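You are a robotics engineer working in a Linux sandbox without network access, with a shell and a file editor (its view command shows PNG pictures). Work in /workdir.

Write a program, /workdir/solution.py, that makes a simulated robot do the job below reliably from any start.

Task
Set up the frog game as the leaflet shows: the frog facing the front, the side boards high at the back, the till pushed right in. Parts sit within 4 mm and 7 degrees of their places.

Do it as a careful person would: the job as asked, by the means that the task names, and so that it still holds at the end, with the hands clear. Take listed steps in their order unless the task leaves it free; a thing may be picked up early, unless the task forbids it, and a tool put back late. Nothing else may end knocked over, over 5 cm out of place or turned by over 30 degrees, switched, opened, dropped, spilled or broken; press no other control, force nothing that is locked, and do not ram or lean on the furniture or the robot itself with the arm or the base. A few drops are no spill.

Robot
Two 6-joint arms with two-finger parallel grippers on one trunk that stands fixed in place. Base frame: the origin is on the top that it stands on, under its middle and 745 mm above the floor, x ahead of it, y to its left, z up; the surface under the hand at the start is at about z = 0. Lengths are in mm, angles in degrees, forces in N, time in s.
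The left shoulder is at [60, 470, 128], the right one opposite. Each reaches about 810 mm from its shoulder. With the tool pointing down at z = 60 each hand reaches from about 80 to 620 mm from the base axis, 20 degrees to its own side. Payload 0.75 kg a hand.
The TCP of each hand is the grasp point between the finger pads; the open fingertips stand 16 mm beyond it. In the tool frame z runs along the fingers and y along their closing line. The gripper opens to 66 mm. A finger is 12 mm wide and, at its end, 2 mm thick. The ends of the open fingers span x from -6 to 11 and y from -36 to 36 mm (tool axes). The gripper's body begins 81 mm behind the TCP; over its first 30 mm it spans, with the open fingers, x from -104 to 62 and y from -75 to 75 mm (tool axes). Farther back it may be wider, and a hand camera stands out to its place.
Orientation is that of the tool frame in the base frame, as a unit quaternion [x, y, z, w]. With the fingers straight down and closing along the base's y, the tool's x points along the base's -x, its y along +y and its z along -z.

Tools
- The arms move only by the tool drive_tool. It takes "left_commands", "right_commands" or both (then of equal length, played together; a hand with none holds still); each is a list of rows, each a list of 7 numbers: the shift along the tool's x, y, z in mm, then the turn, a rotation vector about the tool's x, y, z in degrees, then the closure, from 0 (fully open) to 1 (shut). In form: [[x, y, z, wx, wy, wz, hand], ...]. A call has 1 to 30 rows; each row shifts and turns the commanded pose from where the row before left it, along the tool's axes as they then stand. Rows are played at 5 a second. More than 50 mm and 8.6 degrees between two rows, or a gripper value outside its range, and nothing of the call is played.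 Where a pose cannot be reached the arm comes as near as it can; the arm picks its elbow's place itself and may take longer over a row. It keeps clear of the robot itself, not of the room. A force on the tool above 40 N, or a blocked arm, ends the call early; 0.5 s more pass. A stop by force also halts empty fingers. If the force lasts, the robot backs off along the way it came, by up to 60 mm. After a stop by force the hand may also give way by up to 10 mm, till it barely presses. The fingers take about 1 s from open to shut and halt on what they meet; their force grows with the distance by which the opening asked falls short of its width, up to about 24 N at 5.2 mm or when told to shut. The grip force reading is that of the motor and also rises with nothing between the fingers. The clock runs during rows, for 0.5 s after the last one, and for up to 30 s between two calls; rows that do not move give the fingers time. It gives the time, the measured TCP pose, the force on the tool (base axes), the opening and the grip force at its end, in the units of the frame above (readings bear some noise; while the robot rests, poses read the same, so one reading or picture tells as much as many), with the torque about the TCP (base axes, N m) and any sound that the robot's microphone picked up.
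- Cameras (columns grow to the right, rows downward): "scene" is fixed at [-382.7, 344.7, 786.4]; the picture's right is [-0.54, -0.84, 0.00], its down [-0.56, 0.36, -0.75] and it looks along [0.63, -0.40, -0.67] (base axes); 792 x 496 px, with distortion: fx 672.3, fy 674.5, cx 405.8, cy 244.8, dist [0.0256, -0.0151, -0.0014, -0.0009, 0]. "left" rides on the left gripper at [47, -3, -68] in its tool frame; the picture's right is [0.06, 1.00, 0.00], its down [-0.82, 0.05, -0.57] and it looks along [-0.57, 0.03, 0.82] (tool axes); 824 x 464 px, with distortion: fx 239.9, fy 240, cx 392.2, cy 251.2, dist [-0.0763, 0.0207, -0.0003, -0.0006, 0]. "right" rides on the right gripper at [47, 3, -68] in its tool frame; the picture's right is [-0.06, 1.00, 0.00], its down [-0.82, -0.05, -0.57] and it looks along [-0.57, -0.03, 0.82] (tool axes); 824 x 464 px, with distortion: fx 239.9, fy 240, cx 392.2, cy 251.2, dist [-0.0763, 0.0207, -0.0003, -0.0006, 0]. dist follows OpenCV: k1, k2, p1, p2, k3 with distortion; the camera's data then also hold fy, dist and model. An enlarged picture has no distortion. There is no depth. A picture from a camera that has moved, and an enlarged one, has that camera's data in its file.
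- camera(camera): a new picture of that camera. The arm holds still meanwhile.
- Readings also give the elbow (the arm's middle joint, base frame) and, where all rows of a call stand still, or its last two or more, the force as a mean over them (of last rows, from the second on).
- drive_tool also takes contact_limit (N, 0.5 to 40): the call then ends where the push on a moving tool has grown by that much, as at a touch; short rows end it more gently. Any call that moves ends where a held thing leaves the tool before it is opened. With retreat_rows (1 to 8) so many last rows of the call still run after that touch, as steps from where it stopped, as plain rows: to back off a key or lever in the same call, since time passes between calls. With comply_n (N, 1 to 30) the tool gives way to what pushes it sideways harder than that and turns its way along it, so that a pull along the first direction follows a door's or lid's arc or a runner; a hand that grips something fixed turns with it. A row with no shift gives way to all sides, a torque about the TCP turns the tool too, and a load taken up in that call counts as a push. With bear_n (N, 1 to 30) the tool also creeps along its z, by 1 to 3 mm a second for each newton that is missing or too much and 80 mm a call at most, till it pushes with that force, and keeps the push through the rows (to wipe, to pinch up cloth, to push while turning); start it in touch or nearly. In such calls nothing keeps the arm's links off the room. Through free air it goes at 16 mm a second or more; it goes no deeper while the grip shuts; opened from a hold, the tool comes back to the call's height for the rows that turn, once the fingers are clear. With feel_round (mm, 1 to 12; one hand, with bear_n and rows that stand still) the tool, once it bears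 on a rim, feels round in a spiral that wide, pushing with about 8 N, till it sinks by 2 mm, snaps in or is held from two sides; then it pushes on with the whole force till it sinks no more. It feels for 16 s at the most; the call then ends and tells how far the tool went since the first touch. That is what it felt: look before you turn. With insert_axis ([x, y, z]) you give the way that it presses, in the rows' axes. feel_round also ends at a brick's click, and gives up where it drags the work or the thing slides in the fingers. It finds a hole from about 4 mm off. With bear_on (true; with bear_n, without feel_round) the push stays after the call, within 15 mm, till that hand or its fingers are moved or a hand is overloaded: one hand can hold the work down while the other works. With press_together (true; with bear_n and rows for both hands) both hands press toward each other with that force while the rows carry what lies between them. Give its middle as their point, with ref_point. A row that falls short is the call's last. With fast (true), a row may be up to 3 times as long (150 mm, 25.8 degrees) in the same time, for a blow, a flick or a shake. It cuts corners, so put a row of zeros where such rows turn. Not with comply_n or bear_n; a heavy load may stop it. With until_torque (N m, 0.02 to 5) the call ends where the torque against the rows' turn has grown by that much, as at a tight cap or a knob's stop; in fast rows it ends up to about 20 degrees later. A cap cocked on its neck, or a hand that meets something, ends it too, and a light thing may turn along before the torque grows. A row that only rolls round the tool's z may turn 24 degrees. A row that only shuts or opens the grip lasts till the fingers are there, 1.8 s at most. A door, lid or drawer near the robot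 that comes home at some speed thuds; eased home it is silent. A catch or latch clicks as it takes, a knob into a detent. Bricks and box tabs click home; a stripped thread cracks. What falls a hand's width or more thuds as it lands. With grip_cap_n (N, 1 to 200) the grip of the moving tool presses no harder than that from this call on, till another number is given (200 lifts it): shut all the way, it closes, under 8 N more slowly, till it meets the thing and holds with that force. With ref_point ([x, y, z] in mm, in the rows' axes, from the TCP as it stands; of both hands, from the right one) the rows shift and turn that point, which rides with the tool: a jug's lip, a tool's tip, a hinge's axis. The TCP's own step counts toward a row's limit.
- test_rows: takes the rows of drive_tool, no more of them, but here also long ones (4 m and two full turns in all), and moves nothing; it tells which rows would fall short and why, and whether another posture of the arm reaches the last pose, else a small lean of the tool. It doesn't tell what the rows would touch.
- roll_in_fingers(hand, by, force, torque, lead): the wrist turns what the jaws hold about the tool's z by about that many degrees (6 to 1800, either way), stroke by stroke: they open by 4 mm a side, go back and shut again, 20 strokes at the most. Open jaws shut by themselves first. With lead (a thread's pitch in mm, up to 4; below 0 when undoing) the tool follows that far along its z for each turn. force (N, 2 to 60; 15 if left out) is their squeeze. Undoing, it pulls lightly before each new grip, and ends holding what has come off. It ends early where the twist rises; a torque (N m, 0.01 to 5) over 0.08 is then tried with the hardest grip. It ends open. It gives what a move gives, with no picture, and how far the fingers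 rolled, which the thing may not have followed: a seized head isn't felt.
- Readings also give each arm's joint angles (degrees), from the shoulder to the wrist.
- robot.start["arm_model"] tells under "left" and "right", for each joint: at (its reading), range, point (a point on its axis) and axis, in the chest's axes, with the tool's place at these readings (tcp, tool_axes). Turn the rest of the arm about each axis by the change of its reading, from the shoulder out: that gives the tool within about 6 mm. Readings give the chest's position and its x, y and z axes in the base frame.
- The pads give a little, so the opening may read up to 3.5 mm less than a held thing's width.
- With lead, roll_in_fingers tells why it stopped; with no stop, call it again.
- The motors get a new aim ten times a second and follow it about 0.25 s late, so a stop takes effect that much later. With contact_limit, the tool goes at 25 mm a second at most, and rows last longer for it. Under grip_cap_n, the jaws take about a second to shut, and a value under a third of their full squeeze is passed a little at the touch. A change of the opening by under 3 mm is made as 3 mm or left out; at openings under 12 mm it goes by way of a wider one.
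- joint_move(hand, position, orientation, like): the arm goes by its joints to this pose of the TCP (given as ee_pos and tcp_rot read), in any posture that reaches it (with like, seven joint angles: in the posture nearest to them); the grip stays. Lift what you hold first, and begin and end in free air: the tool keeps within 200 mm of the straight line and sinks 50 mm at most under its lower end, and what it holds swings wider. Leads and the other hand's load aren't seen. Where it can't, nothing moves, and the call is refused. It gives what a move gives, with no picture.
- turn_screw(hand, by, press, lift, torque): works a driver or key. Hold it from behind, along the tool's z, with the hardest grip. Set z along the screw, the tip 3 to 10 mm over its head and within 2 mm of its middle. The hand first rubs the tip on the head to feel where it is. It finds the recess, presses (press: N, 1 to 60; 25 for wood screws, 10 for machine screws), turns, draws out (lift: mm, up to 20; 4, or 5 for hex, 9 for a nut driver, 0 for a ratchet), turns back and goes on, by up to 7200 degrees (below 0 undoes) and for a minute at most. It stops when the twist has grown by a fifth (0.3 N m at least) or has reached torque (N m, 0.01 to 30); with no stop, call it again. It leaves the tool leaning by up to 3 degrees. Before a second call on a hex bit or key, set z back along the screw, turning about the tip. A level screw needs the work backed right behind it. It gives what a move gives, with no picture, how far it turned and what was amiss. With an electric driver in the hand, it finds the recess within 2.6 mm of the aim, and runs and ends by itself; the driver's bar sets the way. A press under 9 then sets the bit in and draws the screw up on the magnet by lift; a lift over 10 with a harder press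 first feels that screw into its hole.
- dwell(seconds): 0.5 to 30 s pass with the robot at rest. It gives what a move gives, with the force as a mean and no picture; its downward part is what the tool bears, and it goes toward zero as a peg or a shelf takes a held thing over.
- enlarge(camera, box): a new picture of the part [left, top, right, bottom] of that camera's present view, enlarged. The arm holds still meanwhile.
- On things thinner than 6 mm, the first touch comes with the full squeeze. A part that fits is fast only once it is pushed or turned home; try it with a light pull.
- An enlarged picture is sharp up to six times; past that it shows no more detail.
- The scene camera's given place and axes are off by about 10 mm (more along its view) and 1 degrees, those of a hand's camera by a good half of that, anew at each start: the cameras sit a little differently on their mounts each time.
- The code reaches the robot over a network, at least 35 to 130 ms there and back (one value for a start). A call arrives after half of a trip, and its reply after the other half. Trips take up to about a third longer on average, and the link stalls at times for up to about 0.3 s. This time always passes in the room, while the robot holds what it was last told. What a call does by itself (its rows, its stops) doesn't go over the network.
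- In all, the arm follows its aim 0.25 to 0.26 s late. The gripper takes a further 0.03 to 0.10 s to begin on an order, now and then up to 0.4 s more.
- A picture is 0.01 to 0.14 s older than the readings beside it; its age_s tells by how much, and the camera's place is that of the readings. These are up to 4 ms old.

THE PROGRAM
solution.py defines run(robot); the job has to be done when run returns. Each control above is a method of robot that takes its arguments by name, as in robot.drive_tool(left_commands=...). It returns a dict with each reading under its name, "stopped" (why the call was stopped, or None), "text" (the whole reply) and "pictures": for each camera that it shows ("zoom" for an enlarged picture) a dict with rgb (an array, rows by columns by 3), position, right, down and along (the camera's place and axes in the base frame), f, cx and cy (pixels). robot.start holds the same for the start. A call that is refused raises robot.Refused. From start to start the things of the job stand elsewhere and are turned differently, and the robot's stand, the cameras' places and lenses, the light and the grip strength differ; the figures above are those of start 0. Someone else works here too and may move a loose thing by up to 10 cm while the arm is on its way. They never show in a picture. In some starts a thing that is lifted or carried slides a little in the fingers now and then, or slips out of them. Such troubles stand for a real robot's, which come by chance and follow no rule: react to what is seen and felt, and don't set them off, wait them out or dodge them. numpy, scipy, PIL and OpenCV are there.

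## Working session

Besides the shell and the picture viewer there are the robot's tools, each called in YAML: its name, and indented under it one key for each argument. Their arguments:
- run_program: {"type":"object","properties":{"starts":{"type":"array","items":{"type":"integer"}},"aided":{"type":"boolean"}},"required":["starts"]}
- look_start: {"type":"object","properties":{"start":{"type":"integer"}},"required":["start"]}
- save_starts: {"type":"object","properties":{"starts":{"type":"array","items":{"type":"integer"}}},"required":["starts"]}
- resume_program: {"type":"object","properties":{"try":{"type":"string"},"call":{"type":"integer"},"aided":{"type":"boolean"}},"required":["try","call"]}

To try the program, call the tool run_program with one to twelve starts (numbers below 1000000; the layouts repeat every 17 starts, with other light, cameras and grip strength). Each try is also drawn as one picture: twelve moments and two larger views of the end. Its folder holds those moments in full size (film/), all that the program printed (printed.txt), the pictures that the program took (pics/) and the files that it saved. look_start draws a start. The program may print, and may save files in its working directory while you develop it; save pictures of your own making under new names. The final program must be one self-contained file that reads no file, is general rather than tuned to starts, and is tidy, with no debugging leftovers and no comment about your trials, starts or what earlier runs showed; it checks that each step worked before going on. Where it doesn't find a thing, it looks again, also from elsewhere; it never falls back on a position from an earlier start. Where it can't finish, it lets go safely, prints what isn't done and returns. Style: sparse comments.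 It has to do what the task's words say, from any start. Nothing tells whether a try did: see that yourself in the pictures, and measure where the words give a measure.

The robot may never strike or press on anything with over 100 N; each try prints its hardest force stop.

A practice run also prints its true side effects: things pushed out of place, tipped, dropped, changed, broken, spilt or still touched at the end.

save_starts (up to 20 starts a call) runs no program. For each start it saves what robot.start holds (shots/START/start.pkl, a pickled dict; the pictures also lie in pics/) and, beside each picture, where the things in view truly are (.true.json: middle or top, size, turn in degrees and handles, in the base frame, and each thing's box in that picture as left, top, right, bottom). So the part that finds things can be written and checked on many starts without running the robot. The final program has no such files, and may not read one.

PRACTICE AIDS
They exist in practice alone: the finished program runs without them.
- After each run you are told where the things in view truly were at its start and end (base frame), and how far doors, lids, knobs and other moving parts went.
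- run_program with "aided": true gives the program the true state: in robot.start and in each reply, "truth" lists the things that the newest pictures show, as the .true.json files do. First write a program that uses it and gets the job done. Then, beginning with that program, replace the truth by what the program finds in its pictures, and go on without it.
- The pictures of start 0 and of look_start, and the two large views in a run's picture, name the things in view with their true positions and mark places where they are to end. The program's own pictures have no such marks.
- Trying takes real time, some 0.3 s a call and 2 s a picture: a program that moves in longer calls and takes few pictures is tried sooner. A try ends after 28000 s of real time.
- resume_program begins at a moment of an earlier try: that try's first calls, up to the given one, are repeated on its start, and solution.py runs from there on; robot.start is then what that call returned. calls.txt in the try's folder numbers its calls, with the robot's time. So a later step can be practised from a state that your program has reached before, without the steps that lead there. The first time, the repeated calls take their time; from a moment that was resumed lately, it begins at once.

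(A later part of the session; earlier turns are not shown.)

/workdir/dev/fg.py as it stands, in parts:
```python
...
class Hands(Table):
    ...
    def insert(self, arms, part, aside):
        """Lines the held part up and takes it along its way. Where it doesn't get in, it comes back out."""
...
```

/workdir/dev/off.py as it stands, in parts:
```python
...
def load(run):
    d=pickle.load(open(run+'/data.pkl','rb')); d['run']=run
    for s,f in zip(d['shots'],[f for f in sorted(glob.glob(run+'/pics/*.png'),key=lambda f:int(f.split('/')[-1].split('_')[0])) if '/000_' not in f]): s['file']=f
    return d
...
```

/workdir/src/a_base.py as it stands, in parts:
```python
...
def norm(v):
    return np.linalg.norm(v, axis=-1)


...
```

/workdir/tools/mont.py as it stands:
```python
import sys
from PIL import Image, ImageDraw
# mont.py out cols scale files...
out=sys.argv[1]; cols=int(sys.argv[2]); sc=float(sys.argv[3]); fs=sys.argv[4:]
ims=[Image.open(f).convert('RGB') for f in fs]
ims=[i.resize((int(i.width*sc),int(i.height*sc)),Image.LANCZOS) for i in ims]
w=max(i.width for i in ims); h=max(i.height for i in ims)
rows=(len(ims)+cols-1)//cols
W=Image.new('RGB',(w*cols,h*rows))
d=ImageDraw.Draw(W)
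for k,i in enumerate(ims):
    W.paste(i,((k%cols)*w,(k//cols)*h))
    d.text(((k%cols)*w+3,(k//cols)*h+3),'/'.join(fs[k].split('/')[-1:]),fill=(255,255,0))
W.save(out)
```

run_program:
  starts: [812,813,814,815,816,817,818,819,820,821,822,823]

```text
start 812: the program ran to its end; ended at 1108 s after 681 calls; force stops 0; side effects: none; picture: runs/035_start812/film.png
truly, at the start (base frame, mm): frog game cabinet middle [200.0, -7.0, 48.0], turned -87.0 degrees; arched back board middle [257.0, 225.0, 66.0], turned 26.0 degrees; sloping side board middle [221.0, 300.0, 46.0], turned 26.0 degrees; little bridge middle [198.0, -278.0, 19.0], turned -103.0 degrees; sloping side board middle [239.0, 263.0, 46.0], turned 26.0 degrees; little bridge middle [323.0, -460.0, 19.0], turned -98.0 degrees; brass frog middle [337.0, -277.0, 29.0], turned -113.0 degrees; paddle wheel middle [201.0, -438.0, 15.0], turned 27.0 degrees; token till middle [84.0, -295.0, 21.0], turned -115.0 degrees; board rest middle [239.0, 263.0, 12.0], turned -64.0 degrees; game leaflet middle [519.0, -440.0, 133.0], turned -89.0 degrees
truly, at the end (base frame, mm): frog game cabinet middle [225.0, -23.0, 48.0], turned -75.0 degrees; arched back board middle [321.0, 3.0, 120.0], turned 105.0 degrees; sloping side board middle [192.0, 104.0, 100.0], turned 15.0 degrees; little bridge middle [188.0, -121.0, 81.0], turned -75.0 degrees; sloping side board middle [258.0, -150.0, 100.0], turned 15.0 degrees; little bridge middle [146.0, 44.0, 81.0], turned -75.0 degrees; brass frog middle [256.0, -15.0, 91.0], turned -75.0 degrees; paddle wheel middle [168.0, -40.0, 86.0], turned 14.0 degrees; token till middle [145.0, -44.0, 31.0], turned -75.0 degrees; board rest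 middle [239.0, 263.0, 12.0], turned -64.0 degrees; game leaflet middle [519.0, -440.0, 133.0], turned -89.0 degrees; brass polish tin middle [565.0, 470.0, 55.0], turned -80.0 degrees
The frog game is set up.

start 813: the program ran to its end; ended at 1173 s after 726 calls; force stops 0; side effects: none; picture: runs/035_start813/film.png
truly, at the start (base frame, mm): frog game cabinet middle [232.0, 10.0, 48.0], turned -87.0 degrees; arched back board middle [371.0, 266.0, 66.0], turned -23.0 degrees; sloping side board middle [404.0, 344.0, 46.0], turned -23.0 degrees; little bridge middle [277.0, -315.0, 19.0], turned -86.0 degrees; sloping side board middle [388.0, 305.0, 46.0], turned -23.0 degrees; little bridge middle [407.0, -229.0, 19.0], turned -95.0 degrees; brass frog middle [339.0, -210.0, 29.0], turned -54.0 degrees; paddle wheel middle [325.0, -296.0, 15.0], turned -7.0 degrees; token till middle [184.0, -220.0, 21.0], turned -95.0 degrees; board rest middle [388.0, 305.0, 12.0], turned -113.0 degrees; game leaflet middle [542.0, -416.0, 133.0], turned -91.0 degrees
truly, at the end (base frame, mm): frog game cabinet middle [267.0, -13.0, 48.0], turned -70.0 degrees; arched back board middle [361.0, 22.0, 120.0], turned 110.0 degrees; sloping side board middle [223.0, 110.0, 100.0], turned 20.0 degrees; little bridge middle [182.0, 46.0, 81.0], turned -70.0 degrees; sloping side board middle [313.0, -136.0, 100.0], turned 20.0 degrees; little bridge middle [240.0, -113.0, 81.0], turned -70.0 degrees; brass frog middle [298.0, -2.0, 91.0], turned -70.0 degrees; paddle wheel middle [212.0, -35.0, 86.0], turned 20.0 degrees; token till middle [191.0, -42.0, 31.0], turned -70.0 degrees; board rest middle [355.0, 260.0, 12.0], turned -95.0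 degrees; game leaflet middle [542.0, -416.0, 133.0], turned -91.0 degrees; brass polish tin middle [565.0, 520.0, 55.0], turned -80.0 degrees
the right side board is not where it was
the left side board is not where it was
The frog game is set up.

start 814: the program ran to its end; ended at 1097 s after 690 calls; force stops 0; side effects: none; picture: runs/035_start814/film.png
truly, at the start (base frame, mm): frog game cabinet middle [221.0, -15.0, 48.0], turned -78.0 degrees; arched back board middle [398.0, 210.0, 66.0], turned -10.0 degrees; sloping side board middle [412.0, 293.0, 46.0], turned -10.0 degrees; little bridge middle [364.0, -390.0, 19.0], turned -92.0 degrees; sloping side board middle [405.0, 252.0, 46.0], turned -10.0 degrees; little bridge middle [414.0, -350.0, 19.0], turned -117.0 degrees; brass frog middle [411.0, -238.0, 29.0], turned -67.0 degrees; paddle wheel middle [296.0, -460.0, 15.0], turned 10.0 degrees; token till middle [241.0, -300.0, 21.0], turned -116.0 degrees; board rest middle [405.0, 252.0, 12.0], turned -100.0 degrees; game leaflet middle [578.0, -434.0, 133.0], turned -93.0 degrees
truly, at the end (base frame, mm): frog game cabinet middle [244.0, -26.0, 48.0], turned -67.0 degrees; arched back board middle [336.0, 13.0, 120.0], turned 113.0 degrees; sloping side board middle [194.0, 95.0, 100.0], turned 23.0 degrees; little bridge middle [222.0, -127.0, 81.0], turned -67.0 degrees; sloping side board middle [294.0, -147.0, 100.0], turned 23.0 degrees; little bridge middle [156.0, 29.0, 81.0], turned 113.0 degrees; brass frog middle [274.0, -14.0, 91.0], turned -67.0 degrees; paddle wheel middle [190.0, -51.0, 86.0], turned 23.0 degrees; token till middle [168.0, -59.0, 31.0], turned -67.0 degrees; board rest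 middle [405.0, 253.0, 12.0], turned -100.0 degrees; game leaflet middle [578.0, -434.0, 133.0], turned -93.0 degrees; brass polish tin middle [615.0, 470.0, 55.0], turned -80.0 degrees
The frog game is set up.

start 815: the program ran to its end; ended at 1027 s after 656 calls; force stops 0; side effects: none; picture: runs/035_start815/film.png
truly, at the start (base frame, mm): frog game cabinet middle [201.0, -62.0, 48.0], turned -87.0 degrees; arched back board middle [356.0, 202.0, 66.0], turned 8.0 degrees; sloping side board middle [345.0, 285.0, 46.0], turned 8.0 degrees; little bridge middle [402.0, -327.0, 19.0], turned -94.0 degrees; sloping side board middle [350.0, 244.0, 46.0], turned 8.0 degrees; little bridge middle [302.0, -317.0, 19.0], turned -104.0 degrees; brass frog middle [384.0, -237.0, 29.0], turned -85.0 degrees; paddle wheel middle [250.0, -445.0, 15.0], turned 33.0 degrees; token till middle [180.0, -308.0, 21.0], turned -73.0 degrees; board rest middle [350.0, 244.0, 12.0], turned -82.0 degrees; game leaflet middle [543.0, -454.0, 133.0], turned -88.0 degrees
truly, at the end (base frame, mm): frog game cabinet middle [216.0, -72.0, 48.0], turned -80.0 degrees; arched back board middle [315.0, -54.0, 120.0], turned 100.0 degrees; sloping side board middle [194.0, 57.0, 100.0], turned 10.0 degrees; little bridge middle [172.0, -166.0, 81.0], turned 100.0 degrees; sloping side board middle [240.0, -201.0, 100.0], turned 10.0 degrees; little bridge middle [142.0, 1.0, 81.0], turned -80.0 degrees; brass frog middle [248.0, -66.0, 91.0], turned -80.0 degrees; paddle wheel middle [158.0, -84.0, 86.0], turned 10.0 degrees; token till middle [135.0, -87.0, 31.0], turned -80.0 degrees; board rest middle [350.0, 245.0, 12.0], turned -82.0 degrees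; game leaflet middle [543.0, -454.0, 133.0], turned -88.0 degrees; brass polish tin middle [565.0, 470.0, 55.0], turned -80.0 degrees
the left arm was stopped: stopped in row 6 (left hand): the held thing left the tool; the commanded pose is now the measured one
The frog game is set up.

start 816: the program ran to its end; ended at 995 s after 638 calls; force stops 0; side effects: none; picture: runs/035_start816/film.png
truly, at the start (base frame, mm): frog game cabinet middle [198.0, -11.0, 48.0], turned -83.0 degrees; arched back board middle [277.0, 202.0, 66.0], turned 3.0 degrees; sloping side board middle [273.0, 286.0, 46.0], turned 3.0 degrees; little bridge middle [305.0, -323.0, 19.0], turned -124.0 degrees; sloping side board middle [275.0, 244.0, 46.0], turned 3.0 degrees; little bridge middle [325.0, -454.0, 19.0], turned -64.0 degrees; brass frog middle [340.0, -219.0, 29.0], turned -60.0 degrees; paddle wheel middle [270.0, -449.0, 15.0], turned -2.0 degrees; token till middle [80.0, -266.0, 21.0], turned -128.0 degrees; board rest middle [275.0, 244.0, 12.0], turned -87.0 degrees; game leaflet middle [518.0, -433.0, 133.0], turned -86.0 degrees; brass polish tin middle [565.0, 470.0, 55.0], turned -80.0 degrees
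truly, at the end (base frame, mm): frog game cabinet middle [232.0, -28.0, 48.0], turned -68.0 degrees; arched back board middle [325.0, 10.0, 120.0], turned 112.0 degrees; sloping side board middle [184.0, 94.0, 100.0], turned 22.0 degrees; little bridge middle [145.0, 29.0, 81.0], turned -68.0 degrees; sloping side board middle [281.0, -149.0, 100.0], turned 22.0 degrees; little bridge middle [208.0, -129.0, 81.0], turned 112.0 degrees; brass frog middle [263.0, -16.0, 91.0], turned -68.0 degrees; paddle wheel middle [177.0, -51.0, 86.0], turned 22.0 degrees; token till middle [156.0, -59.0, 31.0], turned -68.0 degrees; board rest middle [274.0, 245.0, 12.0], turned -87.0 degrees; game leaflet middle [518.0, -433.0, 133.0], turned -86.0 degrees; brass polish tin middle [565.0, 470.0, 55.0], turned -80.0 degrees
the left arm was stopped: stopped in row 6 (left hand): the held thing left the tool; the commanded pose is now the measured one
The frog game is set up.

start 817: the program ran to its end; ended at 980 s after 631 calls; force stops 0; side effects: none; picture: runs/035_start817/film.png
truly, at the start (base frame, mm): frog game cabinet middle [233.0, 6.0, 48.0], turned -76.0 degrees; arched back board middle [345.0, 224.0, 66.0], turned -14.0 degrees; sloping side board middle [365.0, 306.0, 46.0], turned -14.0 degrees; little bridge middle [271.0, -423.0, 19.0], turned -75.0 degrees; sloping side board middle [355.0, 265.0, 46.0], turned -14.0 degrees; little bridge middle [394.0, -361.0, 19.0], turned -111.0 degrees; brass frog middle [334.0, -228.0, 29.0], turned -73.0 degrees; paddle wheel middle [330.0, -331.0, 15.0], turned -22.0 degrees; token till middle [192.0, -299.0, 21.0], turned -82.0 degrees; board rest middle [355.0, 265.0, 12.0],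 turned -104.0 degrees
truly, at the end (base frame, mm): frog game cabinet middle [256.0, -4.0, 48.0], turned -66.0 degrees; arched back board middle [347.0, 37.0, 120.0], turned 114.0 degrees; sloping side board middle [203.0, 115.0, 100.0], turned 24.0 degrees; little bridge middle [236.0, -106.0, 81.0], turned 114.0 degrees; sloping side board middle [310.0, -124.0, 100.0], turned 24.0 degrees; little bridge middle [167.0, 49.0, 81.0], turned -66.0 degrees; brass frog middle [286.0, 9.0, 91.0], turned -66.0 degrees; paddle wheel middle [202.0, -30.0, 86.0], turned 24.0 degrees; token till middle [181.0, -39.0, 31.0], turned -66.0 degrees; board rest middle [355.0, 266.0, 12.0], turned -104.0 degrees; game leaflet middle [547.0, -436.0, 133.0], turned -89.0 degrees; brass polish tin middle [565.0, 470.0, 55.0], turned -80.0 degrees
the right arm was stopped: stopped in row 8 (right hand): the held thing left the tool; the commanded pose is now the measured one
The frog game is set up.

start 818: the program ran to its end; ended at 940 s after 610 calls; force stops 0; side effects: none; picture: runs/035_start818/film.png
truly, at the start (base frame, mm): frog game cabinet middle [229.0, -12.0, 48.0], turned -71.0 degrees; arched back board middle [342.0, 241.0, 66.0], turned -20.0 degrees; sloping side board middle [370.0, 320.0, 46.0], turned -20.0 degrees; little bridge middle [290.0, -332.0, 19.0], turned -82.0 degrees; sloping side board middle [356.0, 280.0, 46.0], turned -20.0 degrees; little bridge middle [328.0, -440.0, 19.0], turned -87.0 degrees; brass frog middle [363.0, -259.0, 29.0], turned -55.0 degrees; paddle wheel middle [208.0, -468.0, 15.0], turned -14.0 degrees; token till middle [157.0, -292.0, 21.0], turned -77.0 degrees; board rest middle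 [356.0, 280.0, 12.0], turned -110.0 degrees; game leaflet middle [544.0, -418.0, 133.0], turned -91.0 degrees
truly, at the end (base frame, mm): frog game cabinet middle [241.0, -16.0, 48.0], turned -66.0 degrees; arched back board middle [332.0, 26.0, 120.0], turned -66.0 degrees; sloping side board middle [188.0, 104.0, 100.0], turned 24.0 degrees; little bridge middle [152.0, 37.0, 81.0], turned -66.0 degrees; sloping side board middle [294.0, -135.0, 100.0], turned 24.0 degrees; little bridge middle [221.0, -117.0, 81.0], turned -66.0 degrees; brass frog middle [271.0, -3.0, 91.0], turned -65.0 degrees; paddle wheel middle [187.0, -41.0, 86.0], turned 24.0 degrees; token till middle [166.0, -50.0, 31.0], turned -66.0 degrees; board rest middle [356.0, 280.0, 12.0], turned -109.0 degrees; game leaflet middle [544.0, -418.0, 133.0], turned -91.0 degrees; brass polish tin middle [565.0, 470.0, 55.0], turned -80.0 degrees
The frog game is set up.

start 819: the program ran to its end; ended at 1012 s after 671 calls; force stops 0; side effects: none; picture: runs/035_start819/film.png
truly, at the start (base frame, mm): frog game cabinet middle [214.0, -15.0, 48.0], turned -100.0 degrees; arched back board middle [155.0, 226.0, 66.0], turned -18.0 degrees; sloping side board middle [181.0, 306.0, 46.0], turned -18.0 degrees; little bridge middle [241.0, -326.0, 19.0], turned -74.0 degrees; sloping side board middle [168.0, 266.0, 46.0], turned -18.0 degrees; little bridge middle [307.0, -379.0, 19.0], turned -118.0 degrees; brass frog middle [323.0, -254.0, 29.0], turned -79.0 degrees; paddle wheel middle [177.0, -261.0, 15.0], turned -12.0 degrees; token till middle [46.0, -265.0, 21.0], turned -118.0 degrees; board rest middle [168.0, 266.0, 12.0], turned -108.0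 degrees; game leaflet middle [483.0, -415.0, 133.0], turned -91.0 degrees
truly, at the end (base frame, mm): frog game cabinet middle [236.0, -34.0, 48.0], turned -88.0 degrees; arched back board middle [335.0, -31.0, 120.0], turned 92.0 degrees; sloping side board middle [231.0, 96.0, 100.0], turned 2.0 degrees; little bridge middle [179.0, -121.0, 81.0], turned -88.0 degrees; sloping side board middle [240.0, -165.0, 100.0], turned 2.0 degrees; little bridge middle [173.0, 48.0, 81.0], turned -88.0 degrees; brass frog middle [268.0, -34.0, 91.0], turned -88.0 degrees; paddle wheel middle [176.0, -36.0, 86.0], turned 2.0 degrees; token till middle [154.0, -38.0, 31.0], turned -88.0 degrees; board rest middle [168.0, 267.0, 12.0], turned -108.0 degrees; game leaflet middle [483.0, -415.0, 133.0], turned -91.0 degrees; brass polish tin middle [515.0, 520.0, 55.0], turned -80.0 degrees
The frog game is set up.

start 820: the program ran to its end; ended at 975 s after 620 calls; force stops 0; side effects: none; picture: runs/035_start820/film.png
truly, at the start (base frame, mm): frog game cabinet middle [199.0, -40.0, 48.0], turned -91.0 degrees; arched back board middle [400.0, 191.0, 66.0], turned 27.0 degrees; sloping side board middle [362.0, 266.0, 46.0], turned 27.0 degrees; little bridge middle [270.0, -295.0, 19.0], turned -68.0 degrees; sloping side board middle [381.0, 228.0, 46.0], turned 27.0 degrees; little bridge middle [344.0, -381.0, 19.0], turned -110.0 degrees; brass frog middle [375.0, -282.0, 29.0], turned -61.0 degrees; paddle wheel middle [253.0, -446.0, 15.0], turned -14.0 degrees; token till middle [157.0, -308.0, 21.0], turned -106.0 degrees; board rest middle [381.0, 228.0, 12.0], turned -63.0 degrees; game leaflet middle [537.0, -457.0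, 133.0], turned -91.0 degrees
truly, at the end (base frame, mm): frog game cabinet middle [230.0, -60.0, 48.0], turned -76.0 degrees; arched back board middle [327.0, -36.0, 120.0], turned 104.0 degrees; sloping side board middle [200.0, 67.0, 100.0], turned 14.0 degrees; little bridge middle [152.0, 8.0, 81.0], turned 104.0 degrees; sloping side board middle [261.0, -188.0, 100.0], turned 14.0 degrees; little bridge middle [192.0, -157.0, 81.0], turned -76.0 degrees; brass frog middle [262.0, -53.0, 91.0], turned -76.0 degrees; paddle wheel middle [172.0, -75.0, 86.0], turned 14.0 degrees; token till middle [150.0, -81.0, 31.0], turned -76.0 degrees; board rest middle [379.0, 231.0, 12.0], turned -62.0 degrees; game leaflet middle [537.0, -457.0, 133.0], turned -91.0 degrees; brass polish tin middle [565.0, 470.0, 55.0], turned -80.0 degrees
The frog game is set up.

start 821: the program ran to its end; ended at 1075 s after 691 calls; force stops 0; side effects: none; picture: runs/035_start821/film.png
truly, at the start (base frame, mm): frog game cabinet middle [198.0, -22.0, 48.0], turned -79.0 degrees; arched back board middle [187.0, 233.0, 66.0], turned -31.0 degrees; sloping side board middle [230.0, 305.0, 46.0], turned -31.0 degrees; little bridge middle [291.0, -375.0, 19.0], turned -97.0 degrees; sloping side board middle [209.0, 269.0, 46.0], turned -31.0 degrees; little bridge middle [380.0, -441.0, 19.0], turned -64.0 degrees; brass frog middle [357.0, -271.0, 29.0], turned -112.0 degrees; paddle wheel middle [237.0, -412.0, 15.0], turned 23.0 degrees; token till middle [109.0, -315.0, 21.0], turned -116.0 degrees; game leaflet middle [541.0, -387.0, 133.0], turned -91.0 degrees; board rest middle [209.0, 269.0, 12.0], turned -121.0 degrees
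truly, at the end (base frame, mm): frog game cabinet middle [224.0, -32.0, 48.0], turned -68.0 degrees; arched back board middle [316.0, 7.0, 120.0], turned 113.0 degrees; sloping side board middle [175.0, 89.0, 100.0], turned 22.0 degrees; little bridge middle [137.0, 23.0, 81.0], turned -68.0 degrees; sloping side board middle [275.0, -153.0, 100.0], turned 23.0 degrees; little bridge middle [202.0, -134.0, 81.0], turned 112.0 degrees; brass frog middle [255.0, -20.0, 91.0], turned -68.0 degrees; paddle wheel middle [170.0, -56.0, 86.0], turned 22.0 degrees; token till middle [149.0, -64.0, 31.0], turned -68.0 degrees; board rest middle [209.0, 270.0, 12.0], turned -121.0 degrees; game leaflet middle [541.0, -387.0, 133.0], turned -91.0 degrees; brass polish tin middle [565.0, 470.0, 55.0], turned -80.0 degrees
The frog game is set up.

start 822: the program ran to its end; ended at 1121 s after 691 calls; force stops 0; side effects: none; picture: runs/035_start822/film.png
truly, at the start (base frame, mm): frog game cabinet middle [225.0, 16.0, 48.0], turned -82.0 degrees; arched back board middle [306.0, 236.0, 66.0], turned -10.0 degrees; sloping side board middle [320.0, 319.0, 46.0], turned -10.0 degrees; little bridge middle [235.0, -341.0, 19.0], turned -90.0 degrees; sloping side board middle [313.0, 277.0, 46.0], turned -10.0 degrees; little bridge middle [301.0, -348.0, 19.0], turned -63.0 degrees; brass frog middle [319.0, -244.0, 29.0], turned -99.0 degrees; paddle wheel middle [158.0, -340.0, 15.0], turned -15.0 degrees; token till middle [103.0, -226.0, 21.0], turned -83.0 degrees; board rest middle [313.0, 277.0, 12.0], turned -100.0 degrees; game leaflet middle [475.0, -392.0, 133.0], turned -90.0 degrees
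truly, at the end (base frame, mm): frog game cabinet middle [264.0, 4.0, 48.0], turned -65.0 degrees; arched back board middle [355.0, 45.0, 120.0], turned 115.0 degrees; sloping side board middle [210.0, 123.0, 100.0], turned 25.0 degrees; little bridge middle [245.0, -99.0, 81.0], turned -65.0 degrees; sloping side board middle [319.0, -115.0, 100.0], turned 25.0 degrees; little bridge middle [174.0, 56.0, 81.0], turned -65.0 degrees; brass frog middle [294.0, 17.0, 91.0], turned -65.0 degrees; paddle wheel middle [211.0, -22.0, 86.0], turned 25.0 degrees; token till middle [191.0, -32.0, 31.0], turned -65.0 degrees; board rest middle [313.0, 278.0, 12.0], turned -100.0 degrees; game leaflet middle [475.0, -392.0, 133.0], turned -90.0 degrees; brass polish tin middle [515.0, 520.0, 55.0], turned -80.0 degrees
the right arm was stopped: out of reach
the left bridge is not where it should be
The frog game is set up.

start 823: the program ran to its end; ended at 1039 s after 643 calls; force stops 0; side effects: none; picture: runs/035_start823/film.png
truly, at the start (base frame, mm): frog game cabinet middle [241.0, -5.0, 48.0], turned -83.0 degrees; arched back board middle [223.0, 217.0, 66.0], turned 3.0 degrees; sloping side board middle [219.0, 301.0, 46.0], turned 3.0 degrees; little bridge middle [324.0, -339.0, 19.0], turned -102.0 degrees; sloping side board middle [221.0, 259.0, 46.0], turned 3.0 degrees; little bridge middle [310.0, -451.0, 19.0], turned -77.0 degrees; brass frog middle [380.0, -208.0, 29.0], turned -77.0 degrees; paddle wheel middle [235.0, -433.0, 15.0], turned -38.0 degrees; token till middle [120.0, -280.0, 21.0], turned -105.0 degrees; board rest middle [221.0, 259.0, 12.0], turned -87.0 degrees; game leaflet middle [539.0, -448.0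, 133.0], turned -88.0 degrees; brass polish tin middle [565.0, 470.0, 55.0], turned -80.0 degrees
truly, at the end (base frame, mm): frog game cabinet middle [266.0, -20.0, 48.0], turned -71.0 degrees; arched back board middle [360.0, 13.0, 120.0], turned 109.0 degrees; sloping side board middle [225.0, 104.0, 100.0], turned 19.0 degrees; little bridge middle [182.0, 41.0, 81.0], turned -71.0 degrees; sloping side board middle [309.0, -144.0, 100.0], turned 19.0 degrees; little bridge middle [237.0, -120.0, 81.0], turned 109.0 degrees; brass frog middle [297.0, -10.0, 91.0], turned -71.0 degrees; paddle wheel middle [210.0, -41.0, 86.0], turned 19.0 degrees; token till middle [189.0, -47.0, 31.0], turned -71.0 degrees; board rest middle [221.0, 261.0, 12.0], turned -87.0 degrees; game leaflet middle [539.0, -448.0, 133.0], turned -88.0 degrees; brass polish tin middle [565.0, 470.0, 55.0], turned -80.0 degrees
the right arm was stopped: stopped in row 14 (right hand): the held thing left the tool; the commanded pose is now the measured one
The frog game is set up.
```

```bash
cd /workdir; cat > tools/check.py <<'E'
"""stdin: start; cabinet; back; side; bridge; side; bridge; frog; wheel; till   (each x y z yaw)"""
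import sys,numpy as np
W=dict(back=[(0,100.2,120)],side=[(-131.1,0,100),(131.1,0,100)],bridge=[(-85,-60,81),(85,-60,81)],frog=[(0,32.5,91)],wheel=[(0,-60,86)],till=[(0,-82,31)])
for l in sys.stdin:
    s,*r=l.split(';'); r=[np.array(x.split(),float) for x in r]; c=r[0]; a=np.radians(c[3]); R=np.array([[np.cos(a),np.sin(a)],[-np.sin(a),np.cos(a)]]); out=[]
    for n,p in zip('back side bridge side bridge frog wheel till'.split(),r[1:]):
        q=np.r_[R@(p[:2]-c[:2]),p[2]]; e=min(np.linalg.norm(q-w) for w in W[n])
        per=180 if n in('back','bridge','wheel') else 360; d=(p[3]-c[3]-90*(n in('side','wheel'))+per/2)%per-per/2
        out.append((e,abs(d),n,q))
    print(s,'worst mm %.1f (%s)'%max((o[0],o[2]) for o in out),'worst deg %.0f'%max(o[1] for o in out),'till y %.1f'%out[-1][3][1])
E
python tools/check.py <<'E'
812;225 -23 48 -75;321 3 120 105;192 104 100 15;188 -121 81 -75;258 -150 100 15;146 44 81 -75;256 -15 91 -75;168 -40 86 14;145 -44 31 -75
813;267 -13 48 -70;361 22 120 110;223 110 100 20;182 46 81 -70;313 -136 100 20;240 -113 81 -70;298 -2 91 -70;212 -35 86 20;191 -42 31 -70
814;244 -26 48 -67;336 13 120 113;194 95 100 23;222 -127 81 -67;294 -147 100 23;156 29 81 113;274 -14 91 -67;190 -51 86 23;168 -59 31 -67
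815;216 -72 48 -80;315 -54 120 100;194 57 100 10;172 -166 81 100;240 -201 100 10;142 1 81 -80;248 -66 91 -80;158 -84 86 10;135 -87 31 -80
816;232 -28 48 -68;325 10 120 112;184 94 100 22;145 29 81 -68;281 -149 100 22;208 -129 81 112;263 -16 91 -68;177 -51 86 22;156 -59 31 -68
817;256 -4 48 -66;347 37 120 114;203 115 100 24;236 -106 81 114;310 -124 100 24;167 49 81 -66;286 9 91 -66;202 -30 86 24;181 -39 31 -66
818;241 -16 48 -66;332 26 120 -66;188 104 100 24;152 37 81 -66;294 -135 100 24;221 -117 81 -66;271 -3 91 -65;187 -41 86 24;166 -50 31 -66
819;236 -34 48 -88;335 -31 120 92;231 96 100 2;179 -121 81 -88;240 -165 100 2;173 48 81 -88;268 -34 91 -88;176 -36 86 2;154 -38 31 -88
820;230 -60 48 -76;327 -36 120 104;200 67 100 14;152 8 81 104;261 -188 100 14;192 -157 81 -76;262 -53 91 -76;172 -75 86 14;150 -81 31 -76
821;224 -32 48 -68;316 7 120 113;175 89 100 22;137 23 81 -68;275 -153 100 23;202 -134 81 112;255 -20 91 -68;170 -56 86 22;149 -64 31 -68
822;264 4 48 -65;355 45 120 115;210 123 100 25;245 -99 81 -65;319 -115 100 25;174 56 81 -65;294 17 91 -65;211 -22 86 25;191 -32 31 -65
823;266 -20 48 -71;360 13 120 109;225 104 100 19;182 41 81 -71;309 -144 100 19;237 -120 81 109;297 -10 91 -71;210 -41 86 19;189 -47 31 -71
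E
ls runs/035_start813/film
```

```text
812 worst mm 1.8 (wheel) worst deg 1 till y -82.7
813 worst mm 2.0 (wheel) worst deg 0 till y -81.3
814 worst mm 2.0 (wheel) worst deg 0 till y -82.9
815 worst mm 1.9 (wheel) worst deg 0 till y -82.4
816 worst mm 1.2 (side) worst deg 0 till y -82.1
817 worst mm 1.8 (wheel) worst deg 0 till y -82.8
818 worst mm 1.4 (back) worst deg 1 till y -82.3
819 worst mm 1.2 (back) worst deg 0 till y -82.1
820 worst mm 1.7 (side) worst deg 0 till y -82.7
821 worst mm 2.2 (wheel) worst deg 1 till y -81.5
822 worst mm 1.9 (till) worst deg 0 till y -81.4
823 worst mm 1.7 (side) worst deg 0 till y -81.6
00_0s.png
01_38s.png
02_79s.png
03_120s.png
04_180s.png
05_255s.png
06_405s.png
07_565s.png
08_746s.png
09_873s.png
10_1023s.png
11_1173s.png
```

View /workdir/runs/035_start813/film.png

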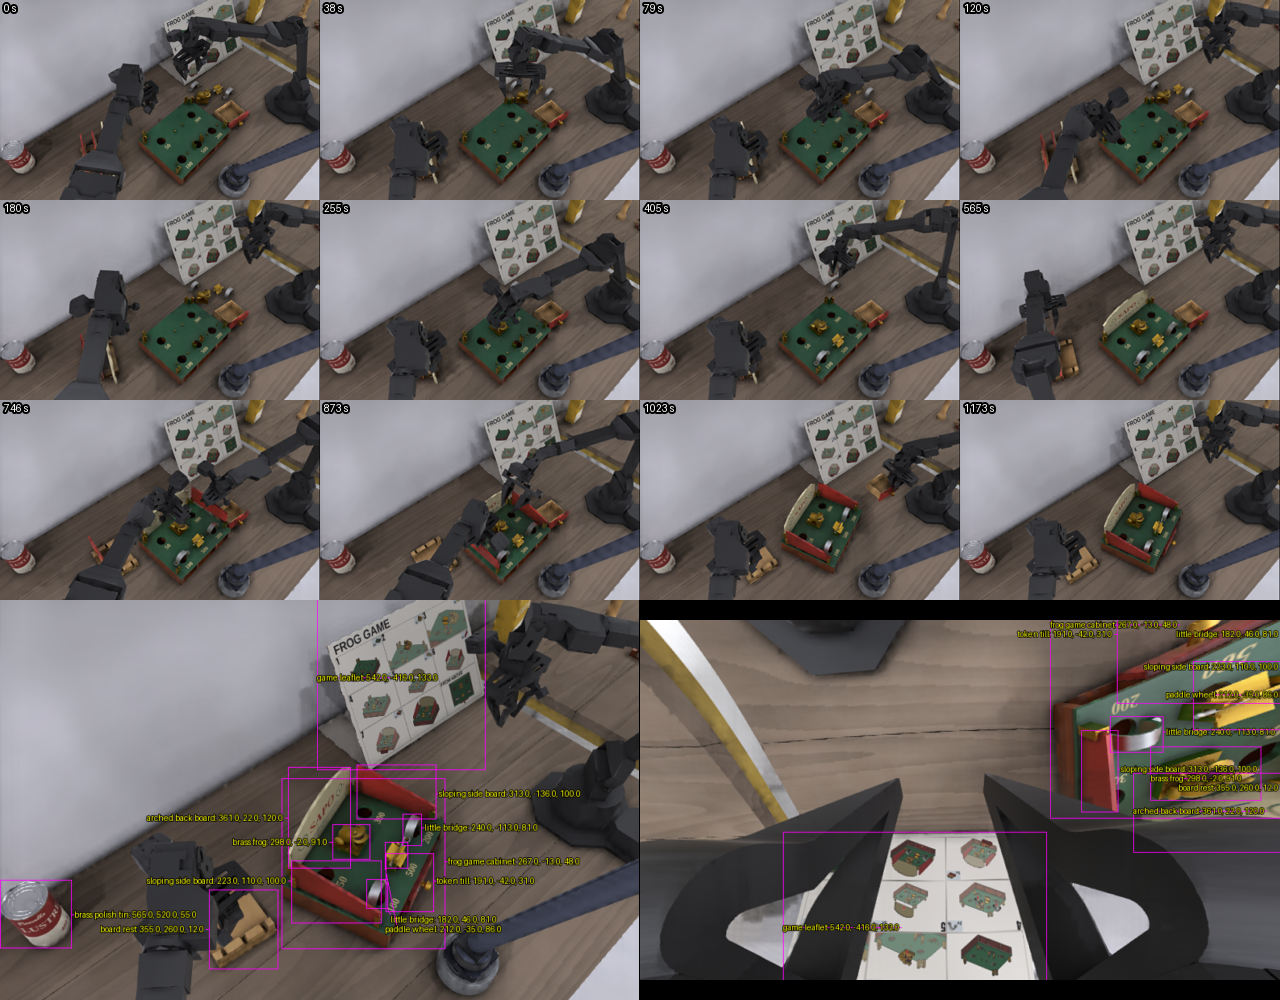

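```bash
cd /workdir/runs/035_start813; head -3 calls.txt | cut -c1-200; cat > /tmp/r.py <<'E'
import sys,glob,json; sys.path.insert(0,'/workdir/dev')
import numpy as np
F=sorted(glob.glob('pics/*_left.png'),key=lambda f:int(f.split('/')[-1].split('_')[0]))
for f in F:
    p=json.load(open(f[:-4]+'.json'))
    if p['position'][1]>170: print(f[5:],np.round(p['position']),end=' | ')
E
python /tmp/r.py
```

```text
1 1.1 s joint_move
2 4.3 s drive_tool
3 6.9 s drive_tool
020_left.png [181. 338. 308.] | 023_left.png [181. 338. 308.] | 027_left.png [181. 338. 308.] | 085_left.png [262. 206. 234.] | 110_left.png [287. 323. 354.] | 116_left.png [290. 190. 351.] | 187_left.png [ 47. 195. 229.] | 194_left.png [ 47. 195. 228.] | 199_left.png [ 46. 195. 227.] | 204_left.png [ 46. 195. 227.] | 210_left.png [ 46. 195. 227.] | 216_left.png [ 46. 195. 227.] | 239_left.png [ 21. 187. 179.] | 246_left.png [ 21. 188. 179.] | 252_left.png [ 21. 188. 178.] | 257_left.png [ 21. 188. 178.] | 263_left.png [ 21. 187. 178.] | 269_left.png [ 21. 187. 178.] | 324_left.png [358. 267. 263.] | 327_left.png [356. 269. 232.] | 390_left.png [426. 285. 222.] | 393_left.png [424. 285. 190.] | 404_left.png [287. 323. 355.] | 410_left.png [291. 190. 351.] | 415_left.png [362. 354. 356.] | 419_left.png [162. 331. 354.] | 424_left.png [276. 312. 352.] | 430_left.png [427. 410. 314.] | 434_left.png [284. 329. 312.] | 438_left.png [424. 285. 219.] | 441_left.png [425. 279. 186.] | 521_left.png [373. 353. 200.] | 532_left.png [289. 323. 356.] | 537_left.png [290. 189. 352.] | 543_left.png [424. 300. 195.] | 548_left.png [426. 300. 165.] | 
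```

```bash
cd /workdir/runs/035_start813/pics; python /workdir/tools/mont.py /tmp/a.png 3 0.6 110_left.png 324_left.png 390_left.png 393_left.png 404_left.png 424_left.png 438_left.png 521_left.png 532_left.png
```

```text
(no output)
```

View /tmp/a.png

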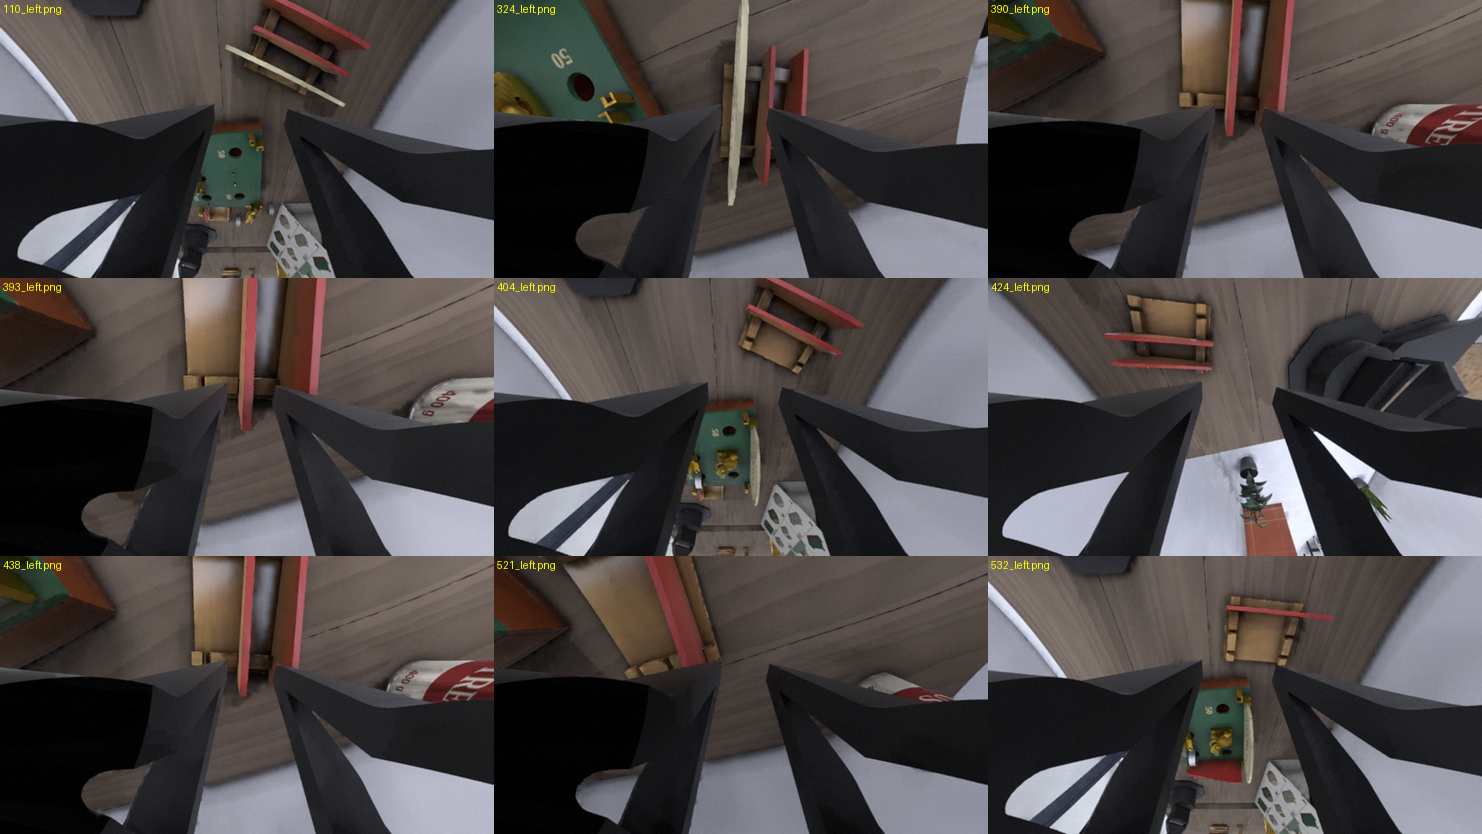

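```bash
cd /workdir && ls && ls dev dev/bak | head -100 && cat dev/shim.py && ls -d tries/* 2>/dev/null | tail -30
```

```text
build.sh
dev
pics
runs
shots
solution.py
src
start0
tools
dev:
__pycache__
bak
bal.py
bal2.py
bal3.py
cmpbal.py
drift.py
evalbridge.py
evalfind.py
evalparts.py
evalshow.py
ex.py
exp1.py
exp2.py
fg.py
geo.py
kin.py
mount.py
mount2.py
off.py
one.py
rec.py
resight.py
rsb.py
seefind.py
shim.py
sim.py
summ.py
surv.py
survey.py
t.py
t_base.py
tries.py
tt.py
two.py
vz.py

dev/bak:
fallback1.py
final1.py
src_ctx10a
src_ctx10b
src_ctx5
src_ctx6
src_ctx8a
src_ctx9a
src_final1
import sys; sys.path.insert(0,'/workdir/dev')
from rec import main as run
```

```bash
cd /workdir && ls runs | tail; ls runs/*035* | head -30; cat dev/rec.py
```

```text
035_start814
035_start815
035_start816
035_start817
035_start818
035_start819
035_start820
035_start821
035_start822
035_start823
runs/035_start812:
calls.txt
film
film.png
pics
printed.txt
solution.py

runs/035_start813:
calls.txt
film
film.png
pics
printed.txt
solution.py

runs/035_start814:
calls.txt
film
film.png
pics
printed.txt
solution.py

runs/035_start815:
calls.txt
film
film.png
pics
printed.txt
"""development recorder: patches fg with logging"""
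from vz import *
import fg, time
T0=[0]; LOG=[]; SHOTS=[]; MOVES=[]
def log(*a):
    with open('log.txt','a') as f: print(*[np.round(x,2) if isinstance(x,(float,np.floating)) else x for x in a],file=f)
fg.log=log
_look=fg.Arm.look; _play=fg.Arm.play; TAG=['']
def look(self,*a,**k):
    v=_look(self,*a,**k)
    SHOTS.append(dict(tag=TAG[0],hand=self.hand,q=self.q-self.offsets,T=self.T,mount=self.mount.T,width=self.width,truth=self.robot.last.get('truth'),n=self.robot.n))
    v.n=self.robot.n
    return v
def play(self,path):
    try: _play(self,path)
    except fg.Trouble as t:
        log('STOP',self.robot.n,self.hand,t,'|',' '.join(l for l in self.robot.lastdrive['text'].split('\n') if not l.startswith(('left_','right_','chest')))[:300]); raise
    finally:
        MOVES.append((self.hand,self.robot.n,self.aim.copy(),self.q.copy(),self.bias.copy(),self.lead.copy(),self.force))
fg.Arm.look=look; fg.Arm.play=play
class Spy:
    def __init__(s,r): s._r=r; s.start=r.start; s.Refused=r.Refused; s.n=0; s.last=r.start
    def __getattr__(s,k):
        f=getattr(s._r,k)
        def g(**kw):
            s.n+=1; s.last=f(**kw)
            if k=='drive_tool': s.lastdrive=s.last
            if 't' in s.last: T0[0]=s.last['t']
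            return s.last
        return g
def dump(**k): pickle.dump(dict(shots=SHOTS,moves=MOVES,**k),open('data.pkl','wb'))

def show(v,tag,model=None,T=None):
    if T is not None: v.add(model,[Frame(T)])
    os.makedirs('v',exist_ok=True); im=draw(v,1,most=500)
    if T is not None: v.things.pop()
    pass; cv2.imwrite(f'v/{v.n:03d}_{tag}.jpg',im[...,::-1],[1,88])
    log('   [',v.n,tag,'] t',T0[0])
import os
fg.show=show
def main(robot):
    t0=time.time(); robot=Spy(robot); G=[]; init=fg.Game.__init__; fg.Game.__init__=lambda s,r:(G.append(s),init(s,r))[1]
    try: fg.run(robot)
    except Exception:
        import traceback; log(traceback.format_exc()); raise
    finally:
        g=G[0]; dump(C=g.cabinet,start={k:v for k,v in robot.start.items() if k!='pictures'},offsets={a.hand:a.offsets for a in (g.left,g.right)},mounts={a.hand:a.mount.T for a in (g.left,g.right)})
        print(round(time.time()-t0),'s real')
```

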